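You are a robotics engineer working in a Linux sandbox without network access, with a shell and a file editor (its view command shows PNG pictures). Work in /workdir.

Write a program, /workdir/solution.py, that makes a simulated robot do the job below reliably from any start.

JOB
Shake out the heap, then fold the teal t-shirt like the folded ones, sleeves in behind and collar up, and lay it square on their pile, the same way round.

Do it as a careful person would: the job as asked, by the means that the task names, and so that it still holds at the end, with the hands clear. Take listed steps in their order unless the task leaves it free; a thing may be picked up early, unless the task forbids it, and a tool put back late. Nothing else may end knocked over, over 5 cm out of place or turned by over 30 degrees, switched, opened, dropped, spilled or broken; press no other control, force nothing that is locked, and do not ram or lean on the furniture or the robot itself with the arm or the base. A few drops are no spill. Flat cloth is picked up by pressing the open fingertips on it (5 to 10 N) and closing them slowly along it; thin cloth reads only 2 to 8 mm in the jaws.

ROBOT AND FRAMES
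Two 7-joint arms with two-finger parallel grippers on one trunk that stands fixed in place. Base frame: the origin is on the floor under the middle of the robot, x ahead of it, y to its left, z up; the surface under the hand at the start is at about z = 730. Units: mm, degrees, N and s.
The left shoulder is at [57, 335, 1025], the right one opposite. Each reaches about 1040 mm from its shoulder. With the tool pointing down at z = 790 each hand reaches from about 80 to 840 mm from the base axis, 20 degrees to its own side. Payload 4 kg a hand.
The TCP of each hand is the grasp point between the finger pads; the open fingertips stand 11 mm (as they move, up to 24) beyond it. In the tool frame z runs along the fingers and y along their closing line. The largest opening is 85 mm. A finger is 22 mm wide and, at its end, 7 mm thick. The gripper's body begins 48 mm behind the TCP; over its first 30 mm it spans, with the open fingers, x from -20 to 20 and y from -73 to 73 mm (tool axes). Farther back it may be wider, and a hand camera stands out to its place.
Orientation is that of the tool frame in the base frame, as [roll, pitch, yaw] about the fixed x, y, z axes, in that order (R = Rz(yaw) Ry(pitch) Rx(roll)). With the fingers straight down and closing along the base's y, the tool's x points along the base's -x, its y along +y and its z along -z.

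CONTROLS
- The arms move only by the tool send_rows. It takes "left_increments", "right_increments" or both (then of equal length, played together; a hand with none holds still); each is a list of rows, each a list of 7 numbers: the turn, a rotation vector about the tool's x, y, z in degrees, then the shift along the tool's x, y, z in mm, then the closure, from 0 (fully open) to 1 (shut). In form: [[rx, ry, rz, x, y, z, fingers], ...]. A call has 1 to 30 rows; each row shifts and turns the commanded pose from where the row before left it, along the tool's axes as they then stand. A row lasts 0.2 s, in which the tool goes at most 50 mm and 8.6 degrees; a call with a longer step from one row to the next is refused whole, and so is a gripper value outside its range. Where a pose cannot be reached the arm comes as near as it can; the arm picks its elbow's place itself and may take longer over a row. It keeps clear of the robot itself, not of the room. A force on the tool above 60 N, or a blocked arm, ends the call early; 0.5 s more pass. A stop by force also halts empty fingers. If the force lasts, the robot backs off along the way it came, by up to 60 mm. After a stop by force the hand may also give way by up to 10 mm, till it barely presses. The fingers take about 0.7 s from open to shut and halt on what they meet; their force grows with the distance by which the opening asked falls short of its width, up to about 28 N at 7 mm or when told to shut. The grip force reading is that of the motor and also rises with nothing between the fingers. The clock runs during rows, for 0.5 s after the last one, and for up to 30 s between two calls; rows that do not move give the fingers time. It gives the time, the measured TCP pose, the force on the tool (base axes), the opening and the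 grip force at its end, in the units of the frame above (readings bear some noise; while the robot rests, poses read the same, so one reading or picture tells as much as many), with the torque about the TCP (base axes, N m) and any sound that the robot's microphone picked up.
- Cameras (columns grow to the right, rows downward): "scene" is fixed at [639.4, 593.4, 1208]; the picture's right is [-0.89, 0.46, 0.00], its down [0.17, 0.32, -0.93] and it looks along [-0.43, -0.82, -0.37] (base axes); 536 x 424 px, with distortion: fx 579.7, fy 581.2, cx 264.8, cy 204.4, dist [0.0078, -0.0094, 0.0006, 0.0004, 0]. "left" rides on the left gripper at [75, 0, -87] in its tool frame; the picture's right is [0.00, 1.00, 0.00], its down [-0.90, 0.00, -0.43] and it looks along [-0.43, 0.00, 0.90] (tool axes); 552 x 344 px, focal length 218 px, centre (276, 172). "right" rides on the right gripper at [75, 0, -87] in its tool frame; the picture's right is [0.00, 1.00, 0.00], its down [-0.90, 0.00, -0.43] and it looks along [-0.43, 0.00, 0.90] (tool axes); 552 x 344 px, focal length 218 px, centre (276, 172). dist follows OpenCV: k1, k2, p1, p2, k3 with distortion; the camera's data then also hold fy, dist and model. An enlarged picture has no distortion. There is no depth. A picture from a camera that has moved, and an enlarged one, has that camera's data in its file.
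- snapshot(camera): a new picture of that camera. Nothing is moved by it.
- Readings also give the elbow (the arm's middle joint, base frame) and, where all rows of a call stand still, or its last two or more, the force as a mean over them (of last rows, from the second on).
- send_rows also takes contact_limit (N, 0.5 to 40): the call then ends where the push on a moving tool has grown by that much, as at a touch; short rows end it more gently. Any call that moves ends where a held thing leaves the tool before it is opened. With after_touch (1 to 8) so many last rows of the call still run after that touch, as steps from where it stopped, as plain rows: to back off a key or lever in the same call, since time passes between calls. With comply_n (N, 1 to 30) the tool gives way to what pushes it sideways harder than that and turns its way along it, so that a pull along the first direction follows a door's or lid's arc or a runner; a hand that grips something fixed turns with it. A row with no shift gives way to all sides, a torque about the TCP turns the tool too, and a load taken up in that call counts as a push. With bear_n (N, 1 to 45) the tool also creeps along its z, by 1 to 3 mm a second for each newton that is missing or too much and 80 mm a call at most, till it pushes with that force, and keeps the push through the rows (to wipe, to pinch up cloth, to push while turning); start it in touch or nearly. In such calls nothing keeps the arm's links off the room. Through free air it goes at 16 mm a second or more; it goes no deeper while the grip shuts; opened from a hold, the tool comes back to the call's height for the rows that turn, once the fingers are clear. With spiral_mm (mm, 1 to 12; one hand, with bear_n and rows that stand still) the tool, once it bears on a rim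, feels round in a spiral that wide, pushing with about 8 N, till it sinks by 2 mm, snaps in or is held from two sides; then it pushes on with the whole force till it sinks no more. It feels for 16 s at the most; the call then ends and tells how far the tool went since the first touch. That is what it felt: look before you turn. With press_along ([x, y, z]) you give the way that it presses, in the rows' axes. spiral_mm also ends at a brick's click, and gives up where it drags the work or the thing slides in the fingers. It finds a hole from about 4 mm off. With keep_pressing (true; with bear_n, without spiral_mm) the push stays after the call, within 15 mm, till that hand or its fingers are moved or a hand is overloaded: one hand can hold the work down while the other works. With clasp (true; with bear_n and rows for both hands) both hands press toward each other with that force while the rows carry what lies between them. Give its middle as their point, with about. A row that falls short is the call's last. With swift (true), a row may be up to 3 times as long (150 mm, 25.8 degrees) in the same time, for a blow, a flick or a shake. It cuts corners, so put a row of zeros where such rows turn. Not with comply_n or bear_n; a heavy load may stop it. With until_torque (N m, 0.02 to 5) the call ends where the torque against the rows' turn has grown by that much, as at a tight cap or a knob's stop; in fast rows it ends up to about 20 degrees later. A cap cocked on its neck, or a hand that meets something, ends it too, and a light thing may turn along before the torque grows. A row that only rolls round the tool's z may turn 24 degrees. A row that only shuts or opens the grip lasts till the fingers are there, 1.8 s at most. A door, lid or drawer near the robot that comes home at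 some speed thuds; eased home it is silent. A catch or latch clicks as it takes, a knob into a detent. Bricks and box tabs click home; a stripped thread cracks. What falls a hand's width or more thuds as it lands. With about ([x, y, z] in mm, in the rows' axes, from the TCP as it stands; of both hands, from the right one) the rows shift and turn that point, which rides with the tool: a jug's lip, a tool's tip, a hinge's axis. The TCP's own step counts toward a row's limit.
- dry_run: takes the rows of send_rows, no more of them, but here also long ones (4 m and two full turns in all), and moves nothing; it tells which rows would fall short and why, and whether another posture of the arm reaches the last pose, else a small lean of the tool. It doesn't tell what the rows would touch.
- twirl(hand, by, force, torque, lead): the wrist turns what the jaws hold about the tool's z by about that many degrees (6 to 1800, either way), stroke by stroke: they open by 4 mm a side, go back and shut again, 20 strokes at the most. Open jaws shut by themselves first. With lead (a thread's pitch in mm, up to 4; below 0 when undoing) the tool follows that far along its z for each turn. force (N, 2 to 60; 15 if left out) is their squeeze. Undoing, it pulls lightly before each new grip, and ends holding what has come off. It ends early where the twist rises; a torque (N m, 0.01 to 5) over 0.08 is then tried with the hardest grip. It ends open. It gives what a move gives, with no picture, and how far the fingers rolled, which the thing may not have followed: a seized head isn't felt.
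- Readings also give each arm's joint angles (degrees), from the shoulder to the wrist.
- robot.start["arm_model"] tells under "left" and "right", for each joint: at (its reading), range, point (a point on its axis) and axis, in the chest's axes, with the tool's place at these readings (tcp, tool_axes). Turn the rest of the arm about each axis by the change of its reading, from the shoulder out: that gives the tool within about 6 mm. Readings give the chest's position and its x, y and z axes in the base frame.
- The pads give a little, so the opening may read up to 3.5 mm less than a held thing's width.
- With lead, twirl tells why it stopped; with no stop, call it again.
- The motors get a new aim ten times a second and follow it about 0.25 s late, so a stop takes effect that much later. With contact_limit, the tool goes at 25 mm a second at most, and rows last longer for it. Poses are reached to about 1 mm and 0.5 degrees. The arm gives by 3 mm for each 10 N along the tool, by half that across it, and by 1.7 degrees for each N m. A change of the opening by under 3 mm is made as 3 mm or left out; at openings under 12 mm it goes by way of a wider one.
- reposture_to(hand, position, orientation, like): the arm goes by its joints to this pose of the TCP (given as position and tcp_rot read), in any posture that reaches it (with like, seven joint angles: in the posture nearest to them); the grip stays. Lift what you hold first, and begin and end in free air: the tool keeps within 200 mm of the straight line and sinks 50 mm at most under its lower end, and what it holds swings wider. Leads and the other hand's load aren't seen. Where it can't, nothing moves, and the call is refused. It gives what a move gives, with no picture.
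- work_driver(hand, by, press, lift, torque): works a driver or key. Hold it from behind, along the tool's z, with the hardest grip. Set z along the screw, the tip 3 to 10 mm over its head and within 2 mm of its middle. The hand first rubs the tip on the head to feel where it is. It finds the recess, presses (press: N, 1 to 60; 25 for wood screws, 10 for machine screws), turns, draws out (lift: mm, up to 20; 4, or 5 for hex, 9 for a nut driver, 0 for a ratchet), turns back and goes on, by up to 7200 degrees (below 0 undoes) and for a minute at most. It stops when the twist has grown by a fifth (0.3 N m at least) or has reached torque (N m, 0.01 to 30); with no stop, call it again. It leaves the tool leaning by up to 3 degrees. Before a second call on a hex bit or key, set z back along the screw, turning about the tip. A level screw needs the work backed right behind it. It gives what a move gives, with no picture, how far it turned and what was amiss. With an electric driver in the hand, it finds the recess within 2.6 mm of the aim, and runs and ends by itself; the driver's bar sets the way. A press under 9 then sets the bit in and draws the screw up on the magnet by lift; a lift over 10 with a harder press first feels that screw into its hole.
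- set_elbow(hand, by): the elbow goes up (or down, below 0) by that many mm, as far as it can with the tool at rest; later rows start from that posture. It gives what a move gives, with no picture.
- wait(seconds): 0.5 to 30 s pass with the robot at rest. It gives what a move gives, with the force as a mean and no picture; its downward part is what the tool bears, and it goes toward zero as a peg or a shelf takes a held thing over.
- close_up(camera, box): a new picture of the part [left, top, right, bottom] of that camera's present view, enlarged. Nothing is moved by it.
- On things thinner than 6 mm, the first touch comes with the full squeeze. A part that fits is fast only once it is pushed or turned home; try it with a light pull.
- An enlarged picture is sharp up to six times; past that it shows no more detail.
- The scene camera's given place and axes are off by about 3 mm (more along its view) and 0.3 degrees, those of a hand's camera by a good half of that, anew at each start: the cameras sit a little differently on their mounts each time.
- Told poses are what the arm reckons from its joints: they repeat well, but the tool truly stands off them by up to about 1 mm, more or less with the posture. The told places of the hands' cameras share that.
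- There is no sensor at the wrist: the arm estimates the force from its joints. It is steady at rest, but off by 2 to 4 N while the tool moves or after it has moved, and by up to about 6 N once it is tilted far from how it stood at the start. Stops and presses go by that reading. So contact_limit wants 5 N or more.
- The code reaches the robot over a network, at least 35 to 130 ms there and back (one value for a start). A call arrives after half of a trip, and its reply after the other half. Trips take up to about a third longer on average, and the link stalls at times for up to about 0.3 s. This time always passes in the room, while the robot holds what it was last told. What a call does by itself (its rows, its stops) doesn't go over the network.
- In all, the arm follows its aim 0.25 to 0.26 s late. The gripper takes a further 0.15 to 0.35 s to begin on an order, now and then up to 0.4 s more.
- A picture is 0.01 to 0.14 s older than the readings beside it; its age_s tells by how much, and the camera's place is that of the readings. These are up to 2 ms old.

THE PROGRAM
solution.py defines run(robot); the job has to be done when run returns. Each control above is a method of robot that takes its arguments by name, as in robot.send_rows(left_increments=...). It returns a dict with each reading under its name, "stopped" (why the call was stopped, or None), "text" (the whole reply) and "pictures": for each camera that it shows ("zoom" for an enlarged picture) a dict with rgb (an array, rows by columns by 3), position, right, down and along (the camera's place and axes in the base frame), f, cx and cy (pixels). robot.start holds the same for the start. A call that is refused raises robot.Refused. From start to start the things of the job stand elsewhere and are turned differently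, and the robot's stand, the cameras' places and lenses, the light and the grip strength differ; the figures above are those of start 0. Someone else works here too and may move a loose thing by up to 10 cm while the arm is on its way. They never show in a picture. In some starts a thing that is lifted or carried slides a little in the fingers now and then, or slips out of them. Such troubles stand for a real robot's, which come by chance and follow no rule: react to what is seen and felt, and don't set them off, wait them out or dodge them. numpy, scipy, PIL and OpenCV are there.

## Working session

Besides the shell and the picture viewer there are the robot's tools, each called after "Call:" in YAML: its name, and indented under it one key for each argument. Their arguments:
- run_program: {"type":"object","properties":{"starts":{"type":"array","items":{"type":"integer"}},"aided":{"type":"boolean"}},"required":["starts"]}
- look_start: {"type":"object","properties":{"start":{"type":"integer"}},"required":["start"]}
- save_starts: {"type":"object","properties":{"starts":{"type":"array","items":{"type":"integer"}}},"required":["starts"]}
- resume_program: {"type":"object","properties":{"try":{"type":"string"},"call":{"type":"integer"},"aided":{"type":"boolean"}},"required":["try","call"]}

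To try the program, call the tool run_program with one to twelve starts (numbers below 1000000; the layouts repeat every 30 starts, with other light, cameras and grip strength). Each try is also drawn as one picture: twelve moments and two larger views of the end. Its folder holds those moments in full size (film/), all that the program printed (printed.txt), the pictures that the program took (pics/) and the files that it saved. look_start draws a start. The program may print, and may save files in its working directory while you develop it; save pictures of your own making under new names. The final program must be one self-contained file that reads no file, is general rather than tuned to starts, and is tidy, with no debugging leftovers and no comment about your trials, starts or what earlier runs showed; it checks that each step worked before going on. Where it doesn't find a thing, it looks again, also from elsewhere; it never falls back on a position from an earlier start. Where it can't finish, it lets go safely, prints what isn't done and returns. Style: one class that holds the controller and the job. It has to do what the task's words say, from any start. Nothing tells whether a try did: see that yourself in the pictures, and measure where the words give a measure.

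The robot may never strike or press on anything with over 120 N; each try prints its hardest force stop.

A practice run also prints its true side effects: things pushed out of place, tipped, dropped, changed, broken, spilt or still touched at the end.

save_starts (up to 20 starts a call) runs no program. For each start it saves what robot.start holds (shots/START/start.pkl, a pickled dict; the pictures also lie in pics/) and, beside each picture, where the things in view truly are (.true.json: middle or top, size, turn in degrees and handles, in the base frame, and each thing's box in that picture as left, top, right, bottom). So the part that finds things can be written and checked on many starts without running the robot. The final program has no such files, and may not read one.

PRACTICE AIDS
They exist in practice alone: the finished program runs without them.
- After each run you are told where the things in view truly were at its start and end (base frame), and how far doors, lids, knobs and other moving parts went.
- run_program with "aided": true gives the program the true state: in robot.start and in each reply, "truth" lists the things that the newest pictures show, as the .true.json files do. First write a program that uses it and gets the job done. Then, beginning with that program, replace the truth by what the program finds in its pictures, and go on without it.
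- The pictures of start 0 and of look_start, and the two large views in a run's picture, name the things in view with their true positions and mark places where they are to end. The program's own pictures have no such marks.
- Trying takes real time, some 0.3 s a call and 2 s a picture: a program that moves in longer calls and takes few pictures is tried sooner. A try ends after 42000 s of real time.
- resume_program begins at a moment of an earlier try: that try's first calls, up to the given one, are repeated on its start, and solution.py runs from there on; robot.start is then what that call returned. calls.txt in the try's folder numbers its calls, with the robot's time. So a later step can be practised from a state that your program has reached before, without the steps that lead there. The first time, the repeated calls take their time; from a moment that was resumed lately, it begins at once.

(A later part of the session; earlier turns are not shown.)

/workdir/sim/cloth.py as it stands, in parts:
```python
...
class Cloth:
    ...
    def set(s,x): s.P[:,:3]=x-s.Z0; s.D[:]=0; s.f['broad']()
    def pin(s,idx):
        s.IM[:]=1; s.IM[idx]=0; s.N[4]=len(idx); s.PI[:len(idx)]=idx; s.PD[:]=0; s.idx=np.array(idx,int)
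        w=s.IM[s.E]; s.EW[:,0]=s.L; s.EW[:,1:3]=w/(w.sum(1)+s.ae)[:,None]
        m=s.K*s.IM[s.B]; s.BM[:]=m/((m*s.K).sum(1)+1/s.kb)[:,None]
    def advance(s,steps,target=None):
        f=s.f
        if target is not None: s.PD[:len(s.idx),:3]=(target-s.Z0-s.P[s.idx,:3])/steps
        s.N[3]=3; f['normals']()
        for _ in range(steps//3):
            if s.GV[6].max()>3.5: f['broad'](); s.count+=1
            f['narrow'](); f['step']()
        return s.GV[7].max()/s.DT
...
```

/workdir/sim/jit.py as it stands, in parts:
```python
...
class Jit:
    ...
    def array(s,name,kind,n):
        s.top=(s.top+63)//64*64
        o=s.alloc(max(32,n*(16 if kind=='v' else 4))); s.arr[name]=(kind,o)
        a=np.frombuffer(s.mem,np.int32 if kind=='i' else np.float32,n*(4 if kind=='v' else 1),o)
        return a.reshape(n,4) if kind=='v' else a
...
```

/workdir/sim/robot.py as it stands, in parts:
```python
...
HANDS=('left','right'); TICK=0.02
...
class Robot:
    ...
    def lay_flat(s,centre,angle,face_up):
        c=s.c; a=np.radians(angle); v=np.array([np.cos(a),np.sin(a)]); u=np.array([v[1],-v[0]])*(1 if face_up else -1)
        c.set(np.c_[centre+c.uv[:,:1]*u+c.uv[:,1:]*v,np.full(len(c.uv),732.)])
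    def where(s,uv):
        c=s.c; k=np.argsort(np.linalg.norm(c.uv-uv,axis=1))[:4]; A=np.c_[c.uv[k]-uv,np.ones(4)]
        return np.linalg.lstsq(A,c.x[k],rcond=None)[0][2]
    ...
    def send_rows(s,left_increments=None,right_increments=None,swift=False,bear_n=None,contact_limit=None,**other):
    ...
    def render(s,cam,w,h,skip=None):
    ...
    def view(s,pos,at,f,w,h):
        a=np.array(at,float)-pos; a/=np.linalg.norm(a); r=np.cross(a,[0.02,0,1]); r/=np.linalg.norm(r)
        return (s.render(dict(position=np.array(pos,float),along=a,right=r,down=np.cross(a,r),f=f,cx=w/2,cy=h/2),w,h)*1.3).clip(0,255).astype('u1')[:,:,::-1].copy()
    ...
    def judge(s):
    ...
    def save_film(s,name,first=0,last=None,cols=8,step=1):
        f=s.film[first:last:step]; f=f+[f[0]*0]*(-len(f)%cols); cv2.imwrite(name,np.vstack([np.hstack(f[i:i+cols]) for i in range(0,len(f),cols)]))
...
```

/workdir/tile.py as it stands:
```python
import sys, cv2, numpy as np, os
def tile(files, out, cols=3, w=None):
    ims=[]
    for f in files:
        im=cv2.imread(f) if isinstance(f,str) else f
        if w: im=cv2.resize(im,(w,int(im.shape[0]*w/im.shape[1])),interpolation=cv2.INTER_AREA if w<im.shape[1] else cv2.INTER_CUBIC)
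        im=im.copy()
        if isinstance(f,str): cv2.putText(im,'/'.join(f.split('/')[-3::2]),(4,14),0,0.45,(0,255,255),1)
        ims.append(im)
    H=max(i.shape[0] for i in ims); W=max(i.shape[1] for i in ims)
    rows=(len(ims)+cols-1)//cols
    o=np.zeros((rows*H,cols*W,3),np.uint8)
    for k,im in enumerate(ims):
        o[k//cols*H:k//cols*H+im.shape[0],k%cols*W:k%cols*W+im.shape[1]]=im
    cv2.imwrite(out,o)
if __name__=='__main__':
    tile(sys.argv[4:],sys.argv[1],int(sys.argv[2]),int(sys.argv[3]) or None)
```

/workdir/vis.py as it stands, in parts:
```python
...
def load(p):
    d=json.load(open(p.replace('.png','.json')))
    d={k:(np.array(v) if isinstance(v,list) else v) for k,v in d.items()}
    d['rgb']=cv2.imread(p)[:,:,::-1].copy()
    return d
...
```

```bash
cd /workdir && mkdir -p src && cat > src/a_base.py <<'EOF'
"""Shakes out a heaped t-shirt, folds it and lays it on the pile of folded ones.

Lengths are in mm and angles in degrees. A hand's pose is [x, y, z, yaw, tilt x, tilt y, opening]:
yaw is the way its camera stands out, tilt the way its fingers lean from straight down.
A place on the shirt is (sideways, toward the collar), from its middle line at the armpits.
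"""
import cv2
import numpy as np
from scipy import ndimage
from scipy.spatial import cKDTree
from scipy.spatial.transform import Rotation

LEFT, RIGHT = HANDS = ("left", "right")
SHOULDER = {LEFT: np.array([57.0, 335.0, 1025.0]), RIGHT: np.array([57.0, -335.0, 1025.0])}
UPPER_ARM, FOREARM, HAND = 421.0, 314.0, 310.0
TABLE = 730.0
TOUCH = 25.0
JAW = 45.0
MAP_CORNER, MAP_SIZE, CELL = np.array([150.0, -496.0]), (422, 640), 2.0

HALF_OUTLINE = np.array([(0, -360), (230, -360), (230, 0), (279, -7), (345, 116), (174, 222),
                         (136, 250), (84, 268), (70, 282), (40, 264), (0, 258)], float)


def unit(v):
    return np.asarray(v, float) / max(np.linalg.norm(v), 1e-9)


def heading(v):
    return np.degrees(np.arctan2(v[1], v[0]))


def toward(angle):
    return np.array([np.cos(np.radians(angle)), np.sin(np.radians(angle))])


def across(v):
    return np.stack([-v[..., 1], v[..., 0]], -1)


def wrap(angle, period=360.0):
    return (angle + period / 2) % period - period / 2


class ShirtFolder:
    def __init__(self, robot):
        self.robot = robot
        self.state = robot.start
        self.aim = {hand: self.start_pose(hand) for hand in HANDS}
        self.queue = []
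        self.holding = set()
        self.pile = None
        self.grid = MAP_CORNER + CELL * np.stack(np.indices(MAP_SIZE), -1)

    # ------------------------------------------------------------------ arms

    def position(self, hand):
        return np.array(self.state[hand + "_position"], float)

    def rotation(self, hand):
        return Rotation.from_euler("xyz", self.state[hand + "_tcp_rot"], degrees=True).as_matrix()

    @staticmethod
    def outward(hand, place):
        return np.asarray(place[:2], float) - SHOULDER[hand][:2]

    def start_pose(self, hand):
        place = self.position(hand)
        roll = self.state[hand + "_joint angles"][6] * (-1 if hand == LEFT else 1)
        near = heading(self.outward(hand, place)) + roll
        return np.array([*place, near + wrap(heading(self.rotation(hand)[:, 0]) - near), 0, 0, 85])

    def lean_range(self, hand, place):
        """The least and the greatest outward lean of the fingers with which the arm reaches a place."""
        lean = np.arange(-40.0, 130.0, 0.25)
        out = np.linalg.norm(self.outward(hand, place)) - HAND * np.sin(np.radians(lean))
        up = place[2] - SHOULDER[hand][2] + HAND * np.cos(np.radians(lean))
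        span = np.hypot(out, up)
        bend = np.arccos(np.clip((FOREARM ** 2 + span ** 2 - UPPER_ARM ** 2) / (2 * FOREARM * span), -1, 1))
        wrist = np.degrees(np.arctan2(up, out) - bend) - lean + 90
        excess = np.maximum(span - 718, 0) + np.maximum(275 - span, 0) + 3 * np.maximum(wrist - 105, 0)
        best = np.flatnonzero(excess <= excess.min())
        return lean[best[0]], lean[best[-1]]

    def frame(self, hand, pose):
        out = unit(self.outward(hand, pose))
        lean = pose[4:6] @ out
        tilt = pose[4:6] + out * (np.clip(lean, *self.lean_range(hand, pose)) - lean)
        turn = Rotation.from_rotvec([tilt[1], -tilt[0], 0], degrees=True)
        return turn * Rotation.from_euler("xz", [180, pose[3]], degrees=True)

    def pose(self, hand, place=None, z=None, yaw=None, tilt=(0, 0), opening=None):
        """The hand's aimed pose with the given parts changed."""
        pose = self.aim[hand].copy()
        pose[4:6] = tilt
        for part, value in ((slice(0, 2), place), (2, z), (3, yaw), (6, opening)):
            if value is not None:
                pose[part] = value
        return pose

    def glide(self, goals, speed=600.0, rows=1, ease=True):
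        """Queues a straight move of one or both hands, which start and end together."""
        share = np.linspace(0, 1, 25)
        cost = np.full(len(share) - 1, 1e-4)
        for hand, goal in goals.items():
            way = self.aim[hand] + share[:, None] * (goal - self.aim[hand])
            frames = Rotation.concatenate([self.frame(hand, pose) for pose in way])
            cost = np.maximum(cost, np.degrees((frames[:-1].inv() * frames[1:]).magnitude()) / (20 if speed > 200 else 7))
            cost = np.maximum(cost, np.linalg.norm(np.diff(way[:, :3], axis=0), axis=1) / (speed * 0.2))
        total = np.r_[0, np.cumsum(cost)]
        steps = np.ones(max(rows, int(np.ceil(total[-1] + ease - 0.05))))
        steps[[0, -1]] = 0.5 if ease else 1.0
        for at in np.interp(np.cumsum(steps) / steps.sum() * total[-1], total, share):
            self.queue.append({hand: self.aim[hand] + at * (goals.get(hand, self.aim[hand]) - self.aim[hand]) for hand in HANDS})
        self.aim.update(goals)

    def send(self, hands=HANDS, **options):
        """Plays the queued rows. A stop that was not asked for raises RuntimeError."""
        while self.queue:
            batch, self.queue = self.queue[:30], self.queue[30:]
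            rows = {hand + "_increments": self.increments(hand, [row[hand] for row in batch]) for hand in hands}
            steps = np.concatenate(list(rows.values()))
            long = np.linalg.norm(steps[:, :3], axis=1).max() > 8.5 or np.linalg.norm(steps[:, 3:6], axis=1).max() > 49.5
            self.state = self.robot.send_rows(**rows, **options, **({"swift": True} if long else {}))
            if self.state["stopped"]:
                self.queue = []
                for hand in hands:
                    self.aim[hand] = min((row[hand] for row in batch), key=lambda pose: np.linalg.norm(pose[:3] - self.position(hand))).copy()
                    self.aim[hand][:3] = self.position(hand)
                if "contact_limit" not in options:
                    raise RuntimeError(self.state["stopped"])

    def increments(self, hand, poses):
        place, frame, rows = self.position(hand), Rotation.from_matrix(self.rotation(hand)), []
        for pose in poses:
            turn = (frame.inv() * self.frame(hand, pose)).as_rotvec(degrees=True)
            shift = frame.inv().apply(pose[:3] - place)
            turn *= min(1, 25 / max(np.linalg.norm(turn), 1e-9))
            shift *= min(1, 148 / max(np.linalg.norm(shift), 1e-9))
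            rows.append([float(v) for v in (*turn, *shift, np.clip(1 - pose[6] / 85, 0, 1))])
            place, frame = place + frame.apply(shift), frame * Rotation.from_rotvec(turn, degrees=True)
        return rows

    def level_grip(self, hand, place, closing):
        """Closing heading and tilt with which both fingertips reach the table at a place."""
        out = unit(self.outward(hand, place))
        lean = np.clip(0, *self.lean_range(hand, [*place, TABLE + 50]))
        if lean == 0:
            return closing, np.zeros(2)
        limit = max(55 - 1.5 * abs(lean), 0)
        off = np.clip(wrap(closing - heading(out) - 90, 180), -limit, limit)
        return closing + off - wrap(closing - heading(out) - 90, 180), toward(heading(out) + off) * lean / np.cos(np.radians(off))

    def pinch(self, grips, floor=TABLE):
        """Presses the open fingertips on the cloth and shuts them. grips: hand -> (place, yaw)."""
        above, down = {}, {}
        for hand, (place, yaw) in grips.items():
            closing, tilt = self.level_grip(hand, place, yaw + 90)
            place = place - 24 * np.sin(np.radians(tilt))
            above[hand] = self.pose(hand, place, floor + 170, closing - 90, tilt, JAW)
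            down[hand] = self.pose(hand, place, floor + TOUCH + 9, closing - 90, tilt, JAW)
        self.glide(above)
        self.glide(down, 250)
        self.send()
        for hand in grips:
            self.aim[hand][:3] = self.position(hand)
        for step, opening in enumerate((JAW, JAW, JAW, JAW - 9, JAW - 18, JAW - 27, 0)):
            self.glide({hand: self.pose(hand, self.aim[hand][:2] + 0.15 * (-1) ** step, tilt=down[hand][4:6], opening=opening) for hand in grips}, ease=False)
        self.send(list(grips), bear_n=8)
        for hand in grips:
            self.aim[hand][:3] = self.position(hand)
        self.holding |= set(grips)
        self.check_hold()

    def check_hold(self):
        for hand in self.holding:
            if self.state[hand + "_grip_width"] < 1.0:
                raise RuntimeError(f"the {hand} hand is empty")

    def release(self, hands=HANDS):
        """Queues opening the fingers and lifting them off the cloth."""
        hands = [hand for hand in hands if hand in self.holding]
        self.glide({hand: self.pose(hand, tilt=self.aim[hand][4:6], opening=JAW) for hand in hands})
        self.glide({hand: self.pose(hand, z=self.aim[hand][2] + 3, tilt=self.aim[hand][4:6]) for hand in hands})
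        self.glide({hand: self.pose(hand, z=self.aim[hand][2] + 110, tilt=self.aim[hand][4:6]) for hand in hands}, 400, ease=False)
        self.holding -= set(hands)

    def look_pose(self, hand):
        place = np.array([400.0, 150.0 if hand == LEFT else -150.0])
        out = self.outward(hand, place)
        return self.pose(hand, place, 1340, heading(out), 25 * unit(out), 85)

    def choose_yaws(self, stops):
        """Yaw offsets, by half turns, that suit wrists and cameras. stops: list of hand -> (place, yaw)."""
        hands = list(stops[0])

        def strain(offsets):
            worst = 0.0
            for stop in stops:
                cameras = []
                for hand, offset in zip(hands, offsets):
                    place, yaw = stop[hand]
                    cameras.append(place + 75 * toward(yaw + offset))
                    worst = max(worst, abs(yaw + offset - heading(self.outward(hand, place))), 150 + (-420 - cameras[-1][1]))
                if len(cameras) == 2:
                    worst = max(worst, 150 + (95 - np.linalg.norm(cameras[0] - cameras[1])))
            return worst + 0.01 * sum(abs(stops[0][hand][1] + offset) for hand, offset in zip(hands, offsets))

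        return dict(zip(hands, min((180.0 * (np.array(k) - 3) for k in np.ndindex(*[7] * len(hands))), key=strain)))
EOF
cat > sim/x1.py <<'EOF'
import sys, numpy as np, cv2
from robot import *
exec(open('/workdir/src/a_base.py').read())
class X(ShirtFolder):
    def at(s,u,v): return s.robot.where(np.array([u,v],float))[:2]
    def two(s,a,b,end_dir):
        pass
    def lay(s,pl,pr,x0,x1,depth,yc,span,stretch=0):
        d=heading(pl-pr); tgt=lambda x:{LEFT:np.array([x,yc+span/2]),RIGHT:np.array([x,yc-span/2])}
        stops=[{LEFT:(pl,d),RIGHT:(pr,d)}]+[{h:(p,90.) for h,p in tgt(x).items()} for x in(x0,x1)]
        off=s.choose_yaws(stops)
        s.pinch({h:(p,y+off[h]) for h,(p,y) in stops[0].items()})
        s.glide({h:s.pose(h,z=TABLE+150) for h in HANDS},400)
        s.glide({h:s.pose(h,p,TABLE+depth+70,90+off[h]) for h,p in tgt(x0).items()},450)
        s.glide({},rows=2)
        s.glide({h:s.pose(h,p,TABLE+TOUCH+15) for h,p in tgt(x1).items()},350)
        s.release(); s.glide({h:s.look_pose(h) for h in HANDS}); s.send()
    def fold(s,a,b,ta,tb,height=0.6,speed=300):
        L,R=(0,1) if a[1]>b[1] else (1,0); P=[a,b]; T=[ta,tb]
        st={LEFT:(P[L],T[L]),RIGHT:(P[R],T[R])}; y=heading(ta-a)+90
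        off=s.choose_yaws([{h:(v[k],y) for h,v in st.items()} for k in(0,1)])
        s.pinch({h:(v[0],y+off[h]) for h,v in st.items()})
        for t in np.linspace(0,np.pi,7)[1:]:
            s.glide({h:s.pose(h,p+(q-p)*(1-np.cos(t))/2,TABLE+TOUCH+20*t/np.pi+np.sin(t)*height*np.linalg.norm(q-p)/2) for h,(p,q) in st.items()},speed,ease=False)
        s.release(); s.glide({h:s.look_pose(h) for h in HANDS}); s.send()
n=int(sys.argv[1]); kw=eval(sys.argv[2]) if len(sys.argv)>2 else {}
r=Robot(n,heap=False,out=1,**kw); col=90 if n%2 else -90
r.lay_flat(np.array([500,-110-40*np.sign(-col)]),col,True); s=X(r)
s.glide({h:s.look_pose(h) for h in HANDS}); s.send(); r.film=[]
tops=[]; top=lambda:tops.append(r.view([480,50,2300],[500,50,730],900,640,480))
sg=1 if s.at(100,0)[0]>s.at(-100,0)[0] else -1
a,b=s.at(sg*139,-345),s.at(sg*139,232); pl,pr=(a,b) if a[1]>b[1] else (b,a)
s.lay(pl,pr,790,280,484,-95,577+8); top()
a,b=s.at(-sg*212,-342),s.at(-sg*315,108); x2=280+276
mir=lambda p:np.array([2*x2-p[0],p[1]])
s.fold(a,b,mir(a),mir(b)); top()
hy=s.at(0,-360)[1]; cy=s.at(70,282)[1]; d=np.sign(cy-hy); fy=cy-d*350
a=np.array([280+28,hy+d*18+d*.01*0]); b=np.array([x2-28,hy+d*18+(-1 if d<0 else 1)*-.01])
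mir=lambda p:np.array([p[0],2*fy-p[1]])
s.fold(a,b,mir(a),mir(b),0.55); top()
near,far=np.array([280+30,fy+d*20]),np.array([x2-30,fy+d*20]); pl,pr=(near,far) if d<0 else (far,near)
u=toward(r.pile[2]); v=across(u); c=r.pile[:2]; hw=108; ln=heading(pl-pr)
tgt=lambda k:{LEFT:c+u*k+v*hw,RIGHT:c+u*k-v*hw}; fin=90+r.pile[2]; ln=fin+wrap(ln-fin)
stops=[{LEFT:(pl,ln),RIGHT:(pr,ln)}]+[{h:(p,fin) for h,p in tgt(k).items()} for k in(170,-160)]
off=s.choose_yaws(stops); print(off,stops[0])
s.pinch({h:(p,y+off[h]) for h,(p,y) in stops[0].items()})
s.glide({h:s.pose(h,s.aim[h][:2]+[0,d*100],TABLE+400) for h in HANDS},350)
m0=(s.aim[LEFT][:2]+s.aim[RIGHT][:2])/2; m1=c+u*185
for t in np.linspace(0,1,9)[1:]:
    e=(1-np.cos(np.pi*t))/2; a=ln+(fin-ln)*e; m=m0+(m1-m0)*e
    s.glide({h:s.pose(h,m+k*hw*toward(a),TABLE+400+20*min(1,3*t),a+off[h]) for h,k in((LEFT,1),(RIGHT,-1))},500,ease=False)
s.glide({},rows=4)
s.glide({h:s.pose(h,p,768+TOUCH+15) for h,p in tgt(-160).items()},250)
s.release(); s.glide({h:s.look_pose(h) for h in HANDS}); s.send(); top()
print(r.judge()); r.save_film(f'../tmp/f{n}.png'); cv2.imwrite(f'../tmp/g{n}.png',np.vstack([np.hstack(tops[:2]),np.hstack(tops[2:])]))
EOF
cd sim; time (python3 x1.py 0 > ../tmp/o0 & python3 x1.py 1 > ../tmp/o1; wait); cat ../tmp/o0 ../tmp/o1
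```

```text
   !! 3s right upper WALL [  58. -335. 1025.] [ 313. -453. 1337.]
   !! 5s right upper WALL [  58. -335. 1025.] [ 390. -473. 1243.]
      (left took uv [(-160, -360), (-120, -360), (-120, -320)] )
      (right took uv [(-160, 240), (-120, 240)] )
   !! 7s right upper WALL [  58. -335. 1025.] [ 383. -472. 1255.]
   !! 14s right upper WALL [  55. -331. 1025.] [  68. -482. 1418.]
      (left took uv [(200, -360), (200, -320), (240, -320)] )
      (right took uv [(280, 120), (320, 80), (320, 120), (360, 120)] )
   !! 25s SELF left fore right fore 7 at [ 454.  166. 1155.] [ 361.   -8. 1155.]
   !! 27s SELF left upper right fore -28 at [528. 188. 764.] [308. 189. 764.]
      (left took uv [(120, -360), (120, -320), (160, -360), (160, -320)] )
      (right took uv [(-200, -360), (-200, -320), (-160, -360), (-160, -320), (-120, -360), (-120, -320)] )
   !! 29s SELF left upper right fore -41 at [528. 188. 759.] [308. 189. 759.]
{'left': np.float64(-180.0), 'right': np.float64(-180.0)} {'left': (array([ 310.        , -100.48216398]), np.float64(180.0)), 'right': (array([ 526.        , -100.48216398]), np.float64(180.0))}
   !! 35s SELF left fore right fore -9 at [ 362.   45. 1155.] [ 453. -129. 1155.]
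   !! 37s SELF left fore right upper -80 at [ 310. -101.  764.] [ 526. -100.  764.]
      (left took uv [(-200, -40), (-200, 0), (-120, -40), (-80, -40), (-80, 0)] )
      (right took uv [(120, -40), (120, 0), (160, -40)] )
   !! 39s SELF left fore right upper -78 at [ 310. -100.  757.] [ 526. -100.  757.]
   !! 43s left SHORT 12 2 at [ 629.  497. 1150.] q [-175.  -52.  -80.   40.  -73.  117.  126.]
   !! 46s SELF left upper right fore -50 at [420. 505. 927.] [434. 289. 928.]
   !! 47s left SHORT 6 1 at [299. 497. 808.] q [-175.  -35. -122.  132.  -48.   39.  175.]
{'ok': False, 'edges': [-33.0, -51.0, -41.0, 64.0], 'neck': [77.0, 26.0], 'up': 0.94, 'top': 1.0, 'wob': 103, 'zmax': 812, 't': 49, 'awake': 27, 'calls': 15}
      (left took uv [(120, 240), (160, 240)] )
      (right took uv [(120, -360), (160, -360)] )
   !! 12s right upper WALL [  55. -333. 1025.] [ 223. -641. 1257.]
   !! 14s right upper WALL [  55. -331. 1025.] [  65. -479. 1419.]
      (left took uv [(-360, 120), (-320, 80), (-320, 120), (-280, 120)] )
      (right took uv [(-240, -320), (-200, -360), (-200, -320)] )
   !! 25s SELF left fore right upper -14 at [ 350. -121. 1113.] [ 466. -267. 1113.]
   !! 27s SELF left fore right upper -30 at [ 304. -375.  764.] [ 528. -377.  764.]
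      (left took uv [(80, -360), (80, -320), (120, -360), (120, -320), (160, -360), (200, -360)] )
      (right took uv [(-160, -360), (-160, -320), (-120, -360), (-120, -320)] )
   !! 29s SELF left fore right upper -23 at [ 305. -376.  758.] [ 528. -377.  759.]
{'left': np.float64(0.0), 'right': np.float64(0.0)} {'left': (array([526.        , -90.96412189]), np.float64(0.0)), 'right': (array([310.        , -90.96412189]), np.float64(0.0))}
      (left took uv [(-160, -80), (-160, -40), (-120, -80), (-120, -40), (-120, 0)] )
      (right took uv [(80, -40), (80, 0), (200, -40)] )
{'ok': False, 'edges': [-37.0, -60.0, -45.0, 49.0], 'neck': [71.0, -30.0], 'up': 0.95, 'top': 1.0, 'wob': 119, 'zmax': 821, 't': 49, 'awake': 26, 'calls': 15}
real	0m13.770s
user	0m26.565s
sys	0m0.224s
```

View /workdir/tmp/f1.png

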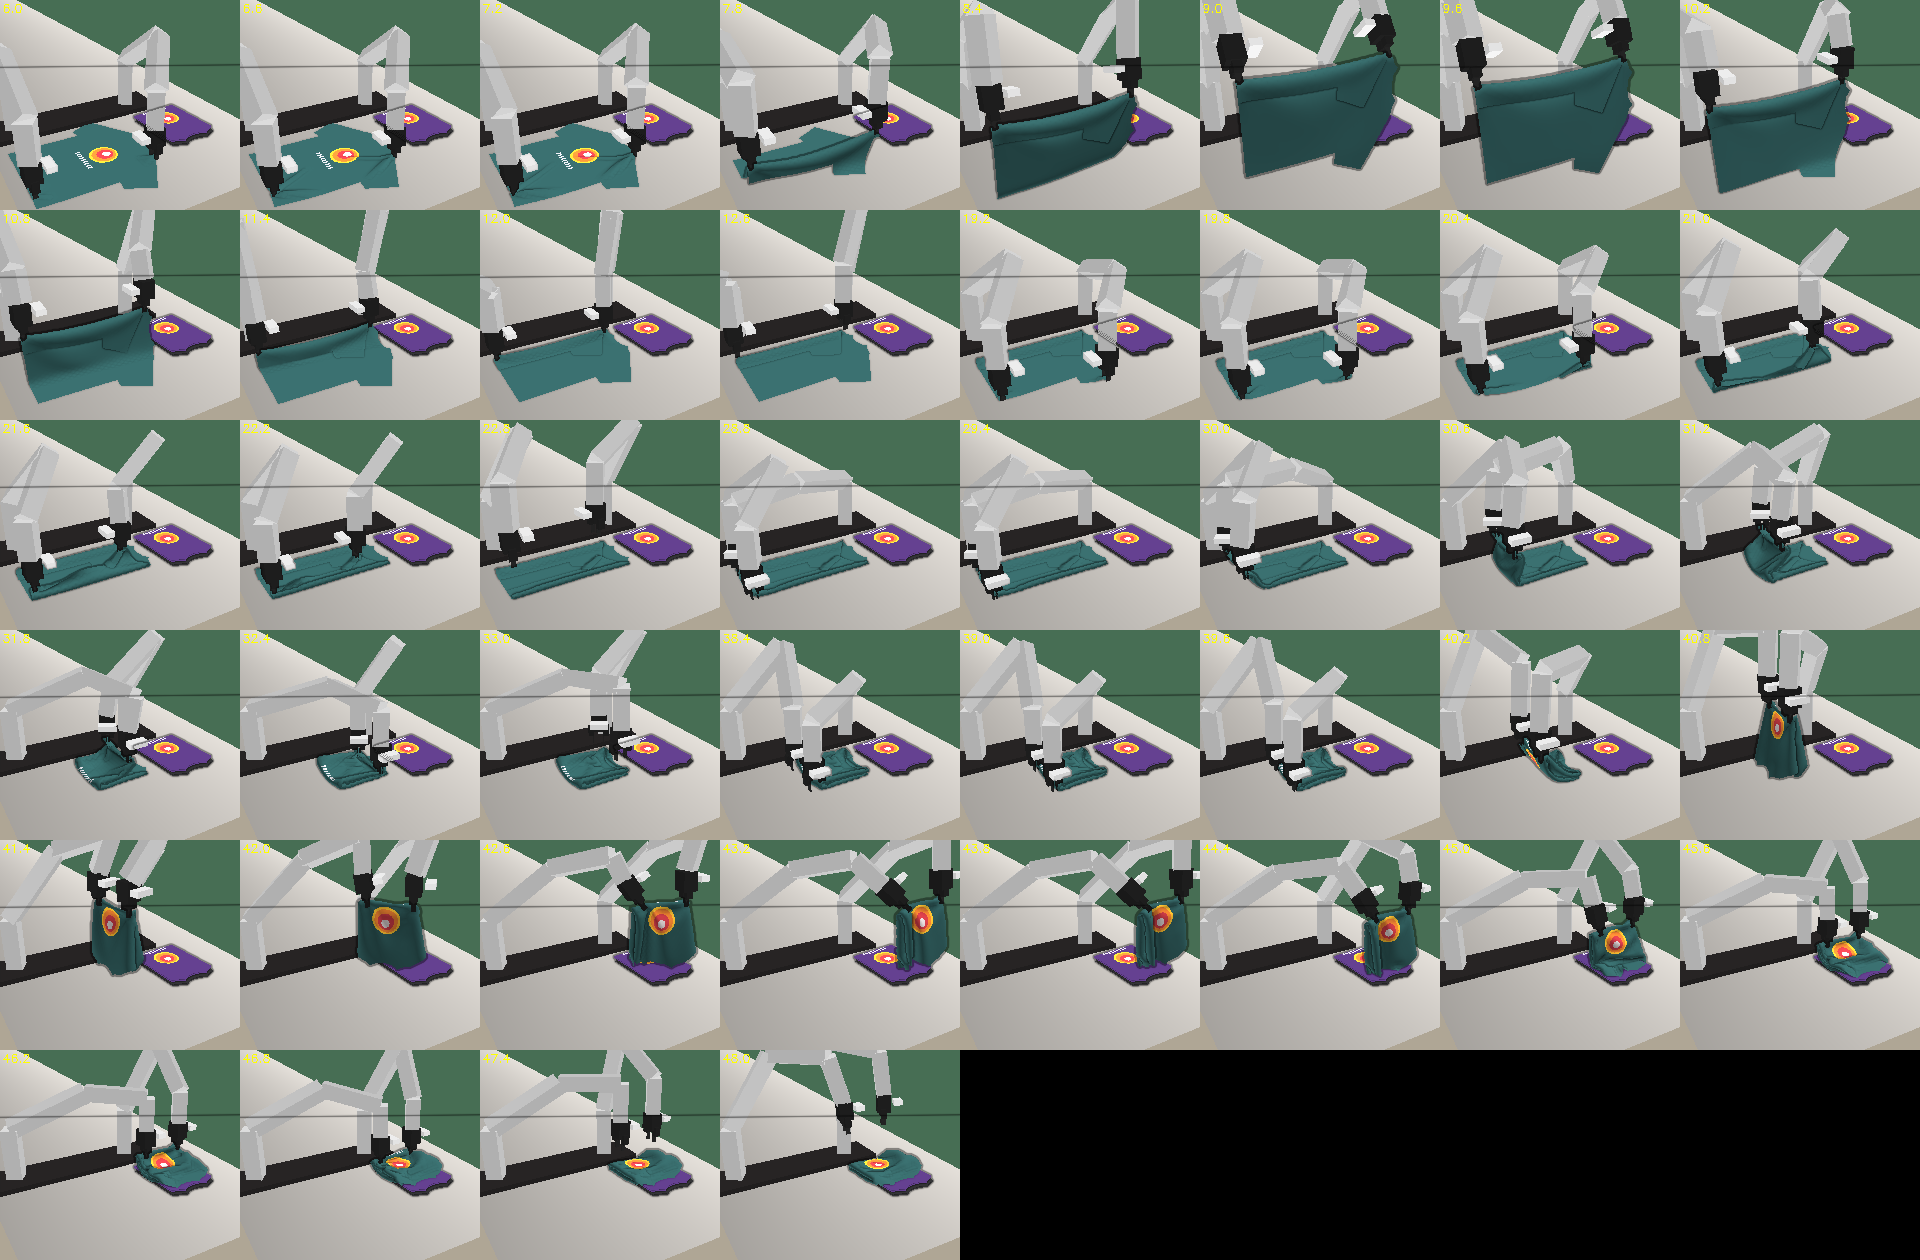

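View /workdir/tmp/g1.png

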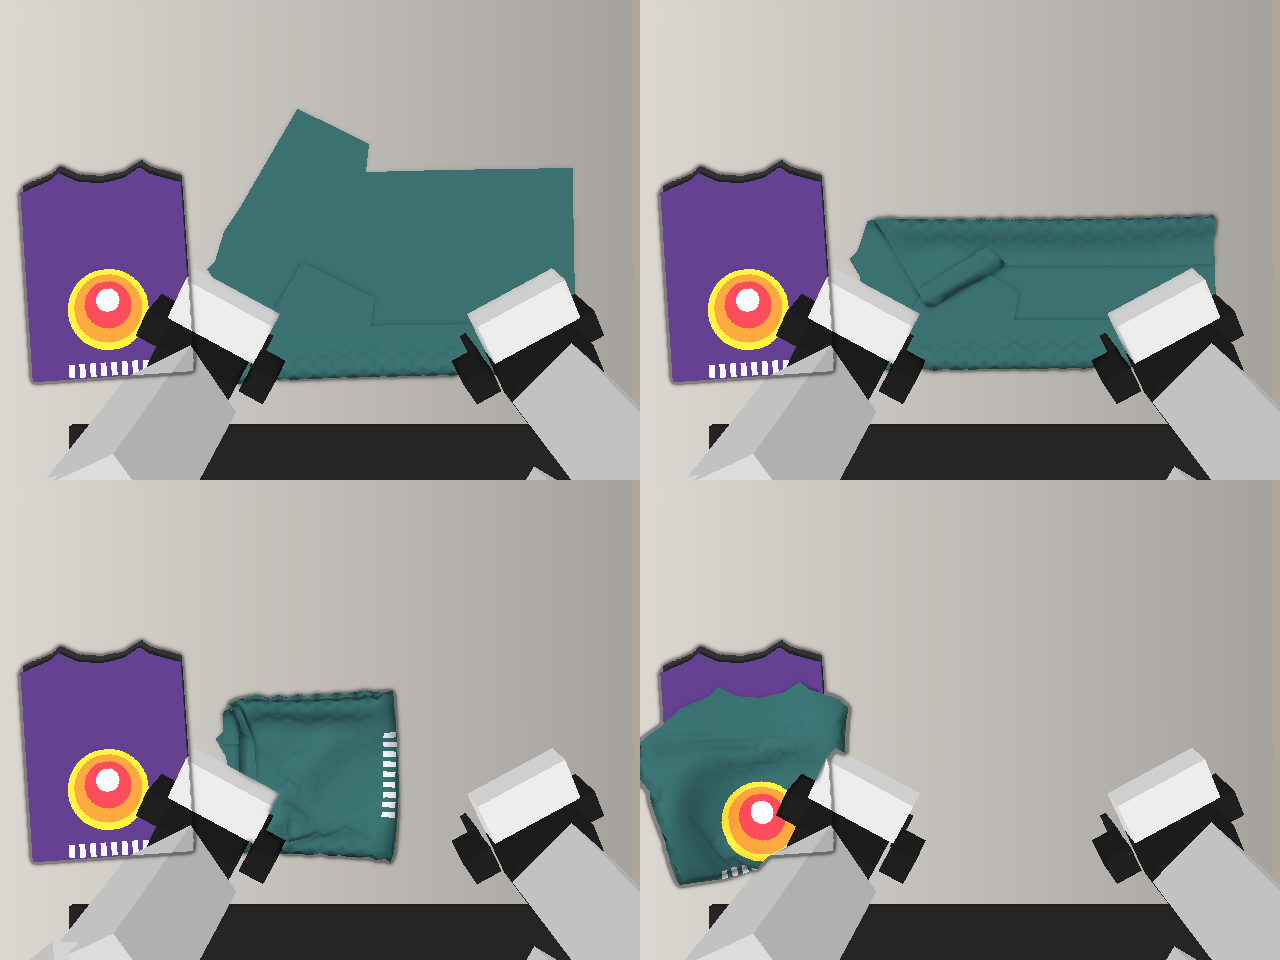

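```bash
cd /workdir && python3 - <<'EOF'
import cv2,glob,numpy as np
from tile import tile
fs=[]
for s in (0,1,2,5,6,10,12,15):
    L=sorted(glob.glob(f'runs/006_start{s}/pics/*_left.png')); fs.append(L[-3])
tile(fs,'tmp/t.png',4,480)
EOF
grep -h "truth hang" runs/006_start{0,1,2,5,6,10,12,15}/printed.txt | sed 's/.*top_z/top_z/' | cut -c1-200 | awk 'NR%3==0'; grep -h "teal" runs/006_start*/printed.txt | grep -v "truth hang" | sed "s/'corners.*top_z/top_z/" | cut -c1-300 | head -14
```

```text
top_z': 1670.0, 'own_corners': [[636.0, 114.0, 1206.0], [554.0, 121.0, 1656.0], [597.0, 147.0, 1127.0], [466.0, 112.0, 890.0]], 'lies_open': 0.09, 'neck': [618.0, 38.0, 982.0]}
top_z': 1673.0, 'own_corners': [[574.0, 113.0, 1650.0], [636.0, 209.0, 1251.0], [572.0, 181.0, 905.0], [606.0, 265.0, 1207.0]], 'lies_open': 0.07, 'neck': [478.0, 279.0, 1042.0]}
top_z': 1672.0, 'own_corners': [[497.0, 99.0, 891.0], [541.0, 144.0, 1053.0], [589.0, 124.0, 1593.0], [630.0, 104.0, 1137.0]], 'lies_open': 0.07, 'neck': [606.0, 96.0, 1514.0]}
top_z': 1674.0, 'own_corners': [[519.0, 232.0, 899.0], [613.0, 202.0, 1094.0], [601.0, 138.0, 1608.0], [560.0, 214.0, 1051.0]], 'lies_open': 0.07, 'neck': [478.0, 194.0, 1413.0]}
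top_z': 1672.0, 'own_corners': [[545.0, 109.0, 1670.0], [563.0, 63.0, 1205.0], [562.0, 109.0, 884.0], [521.0, 188.0, 1126.0]], 'lies_open': 0.07, 'neck': [498.0, 162.0, 974.0]}
top_z': 1672.0, 'own_corners': [[661.0, 119.0, 909.0], [571.0, 256.0, 1096.0], [579.0, 92.0, 1556.0], [512.0, 215.0, 1126.0]], 'lies_open': 0.07, 'neck': [499.0, 170.0, 1497.0]}
top_z': 1669.0, 'own_corners': [[562.0, 240.0, 906.0], [628.0, 189.0, 994.0], [508.0, 160.0, 1416.0], [573.0, 89.0, 1234.0]], 'lies_open': 0.06, 'neck': [546.0, 110.0, 1615.0]}
top_z': 1674.0, 'own_corners': [[564.0, 124.0, 1674.0], [548.0, 67.0, 1230.0], [565.0, 202.0, 872.0], [592.0, 235.0, 1109.0]], 'lies_open': 0.06, 'neck': [652.0, 184.0, 962.0]}
   truth span 715.914485116763 {'name': 'teal t-shirt', 'centre': [572.0, -1.0, 1232.0], top_z': 1363.0, 'own_corners': [[549.0, -120.0, 1018.0], [582.0, -404.0, 1341.0], [589.0, -76.0, 967.0], [594.0, 263.0, 1287.0]], 'lies_open': 0.14, 'neck': [598.0, 243.0, 1153.0]}
   truth span 682.9170813502909 {'name': 'teal t-shirt', 'centre': [579.0, -21.0, 1244.0], top_z': 1362.0, 'own_corners': [[594.0, -400.0, 1322.0], [555.0, -119.0, 1046.0], [542.0, 301.0, 1314.0], [587.0, -104.0, 1004.0]], 'lies_open': 0.13, 'neck': [599.0, 216.0, 1203.0]}
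   truth span 709.007792622902 {'name': 'teal t-shirt', 'centre': [563.0, -106.0, 1244.0], top_z': 1364.0, 'own_corners': [[538.0, 293.0, 1305.0], [546.0, 82.0, 1111.0], [592.0, -373.0, 1222.0], [556.0, -88.0, 959.0]], 'lies_open': 0.15, 'neck': [523.0, -321.0, 1252.0]}
   truth span 719.1225278073271 {'name': 'teal t-shirt', 'centre': [575.0, -113.0, 1221.0], top_z': 1351.0, 'own_corners': [[554.0, 300.0, 1320.0], [598.0, 117.0, 1010.0], [621.0, -395.0, 1083.0], [527.0, -128.0, 1077.0]], 'lies_open': 0.15, 'neck': [555.0, -424.0, 1314.0]}
   truth span 751.6108101936799 {'name': 'teal t-shirt', 'centre': [568.0, -16.0, 1214.0], top_z': 1360.0, 'own_corners': [[603.0, -424.0, 1344.0], [544.0, -111.0, 1102.0], [535.0, 335.0, 1317.0], [577.0, -139.0, 904.0]], 'lies_open': 0.12, 'neck': [582.0, 200.0, 1062.0]}
   truth span 700.902689394184 {'name': 'teal t-shirt', 'centre': [574.0, 52.0, 1303.0], top_z': 1375.0, 'own_corners': [[582.0, 330.0, 1286.0], [603.0, 133.0, 1148.0], [572.0, -360.0, 1351.0], [549.0, 342.0, 1341.0]], 'lies_open': 0.17, 'neck': [610.0, -12.0, 1275.0]}
   truth span 708.42089184326 {'name': 'teal t-shirt', 'centre': [569.0, -73.0, 1251.0], top_z': 1367.0, 'own_corners': [[536.0, 311.0, 1315.0], [586.0, 77.0, 1016.0], [553.0, -378.0, 1272.0], [598.0, 2.0, 1030.0]], 'lies_open': 0.13, 'neck': [574.0, -326.0, 1205.0]}
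   truth span 732.4200570710772 {'name': 'teal t-shirt', 'centre': [561.0, -60.0, 1224.0], top_z': 1381.0, 'own_corners': [[601.0, -432.0, 1348.0], [569.0, -129.0, 1082.0], [545.0, 317.0, 1313.0], [542.0, -211.0, 950.0]], 'lies_open': 0.13, 'neck': [577.0, 137.0, 1070.0]}
   truth span 640.628699013711 {'name': 'teal t-shirt', 'centre': [566.0, -132.0, 1273.0], top_z': 1360.0, 'own_corners': [[587.0, -392.0, 1333.0], [557.0, -187.0, 1057.0], [550.0, 241.0, 1328.0], [584.0, -365.0, 1320.0]], 'lies_open': 0.14, 'neck': [599.0, -49.0, 1214.0]}
   truth span 724.7055195043018 {'name': 'teal t-shirt', 'centre': [580.0, -87.0, 1216.0], top_z': 1354.0, 'own_corners': [[546.0, 307.0, 1309.0], [576.0, 32.0, 1045.0], [601.0, -430.0, 1273.0], [599.0, 28.0, 937.0]], 'lies_open': 0.13, 'neck': [602.0, -311.0, 1091.0]}
   truth span 742.2220961410405 {'name': 'teal t-shirt', 'centre': [570.0, -5.0, 1238.0], top_z': 1361.0, 'own_corners': [[589.0, -421.0, 1361.0], [569.0, -134.0, 1010.0], [590.0, 322.0, 1205.0], [553.0, -76.0, 1010.0]], 'lies_open': 0.11, 'neck': [581.0, 246.0, 1199.0]}
   truth span 639.3091505680175 {'name': 'teal t-shirt', 'centre': [573.0, -80.0, 1274.0], top_z': 1354.0, 'own_corners': [[589.0, -407.0, 1295.0], [584.0, -31.0, 1039.0], [562.0, 248.0, 1258.0], [583.0, -401.0, 1326.0]], 'lies_open': 0.13, 'neck': [565.0, -65.0, 1171.0]}
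```

View /workdir/tmp/t.png

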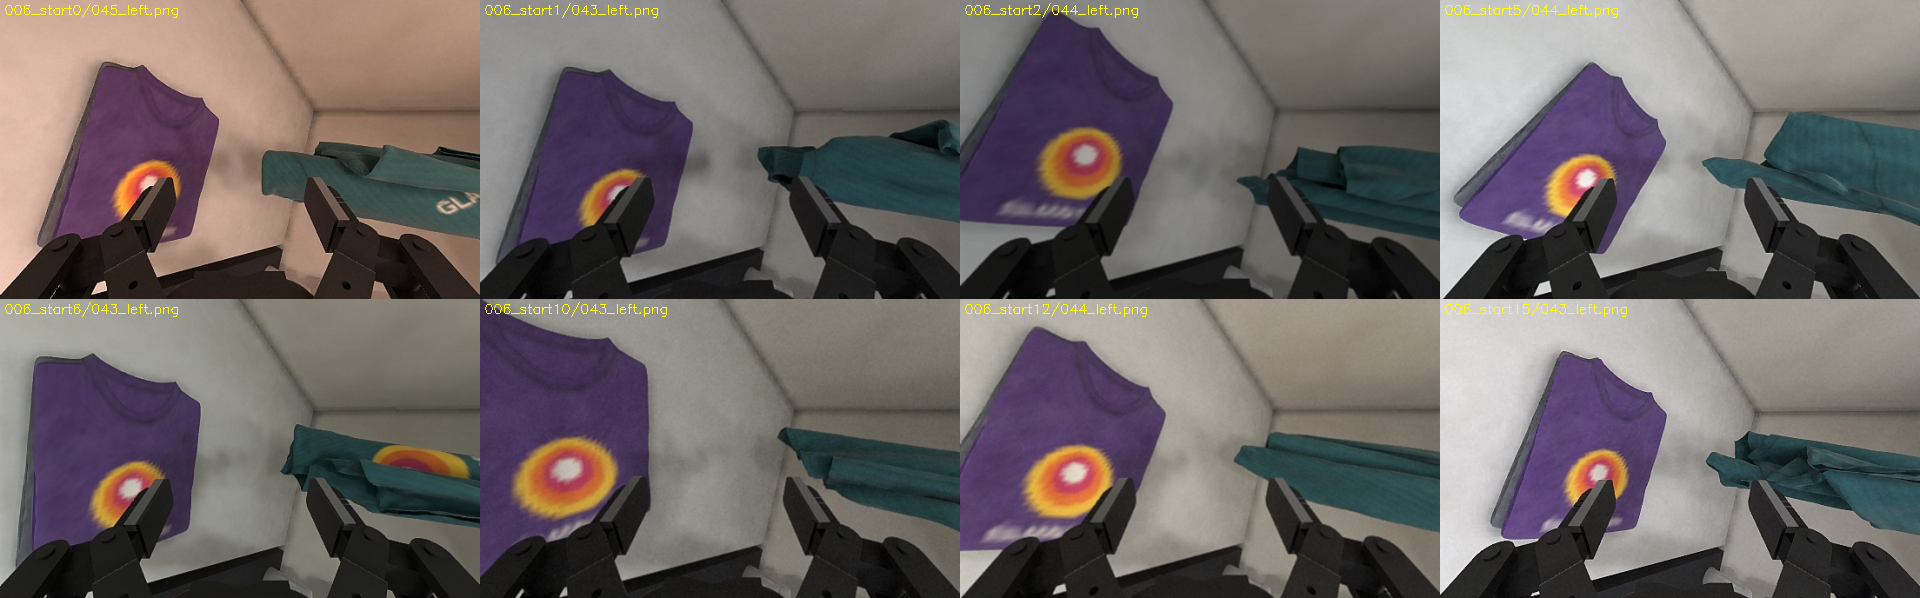

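```bash
cd /workdir/sim && cat > t2.py <<'EOF'
from robot import *
from vis import load
cam=load('/workdir/runs/006_start12/pics/044_left.png'); ims=[]
for b in (9,13,17,23):
  row=[]
  for k,uv in enumerate(([215,-345],[320,110])):
    r=Robot(12+k,cloth=dict(bend=b)); c=r.c; idx=np.where(np.linalg.norm(c.uv-uv,axis=1)<22)[0]; c.pin(idx); x0=c.x[idx]; d=np.array([560,120,1635])-x0.mean(0)
    for t in np.linspace(0,1,120): c.advance(27,x0+d*(1-np.cos(np.pi*t))/2)
    for t in np.linspace(0,1,80): c.advance(27,x0+d+np.array([0,-45,-25])*(1-np.cos(4*np.pi*t))/2)
    for t in range(40): c.advance(27,x0+d)
    x=c.x; print(b,[np.sqrt(np.linalg.eigvalsh(np.cov(x[np.abs(x[:,2]-z)<40,:2].T))).round() for z in (1000,1150,1300)],x[:,2].min())
    r.q={h:np.array([0,0,0,10,0,0,0.]) for h in HANDS}; r.p={h:np.array([0,0,2500.]) for h in HANDS}
    row.append(cv2.resize(r.render(cam,552,344).clip(0,255).astype('u1')[:,:,::-1],(480,299)))
  ims.append(np.vstack(row))
cv2.imwrite('../tmp/t2.png',np.hstack(ims))
EOF
python3 t2.py; cd ..; python3 - <<'EOF'
import glob,cv2
from tile import tile
fs=[sorted(glob.glob(f'runs/006_start{s}/film/*.png'))[-1] for s in (0,1,2,5,6,10,12,15)]
print(fs); tile(fs,'tmp/t.png',4,480)
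EOF
```

```text
9 [array([14., 36.]), array([34., 53.]), array([25., 54.])] 958.5074005126953
9 [array([30., 42.]), array([30., 47.]), array([28., 42.])] 948.6741943359375
13 [array([19., 28.]), array([28., 52.]), array([31., 47.])] 955.9431762695312
13 [array([17., 52.]), array([33., 46.]), array([29., 41.])] 970.6470184326172
17 [array([34., 56.]), array([34., 48.]), array([32., 45.])] 943.2274169921875
17 [array([38., 46.]), array([44., 51.]), array([37., 44.])] 938.6799468994141
23 [array([49., 59.]), array([42., 63.]), array([39., 46.])] 939.1741333007812
23 [array([31., 58.]), array([36., 69.]), array([33., 47.])] 935.8660888671875
['runs/006_start0/film/11_126s.png', 'runs/006_start1/film/11_114s.png', 'runs/006_start2/film/11_119s.png', 'runs/006_start5/film/11_119s.png', 'runs/006_start6/film/11_117s.png', 'runs/006_start10/film/11_114s.png', 'runs/006_start12/film/11_110s.png', 'runs/006_start15/film/11_110s.png']
```

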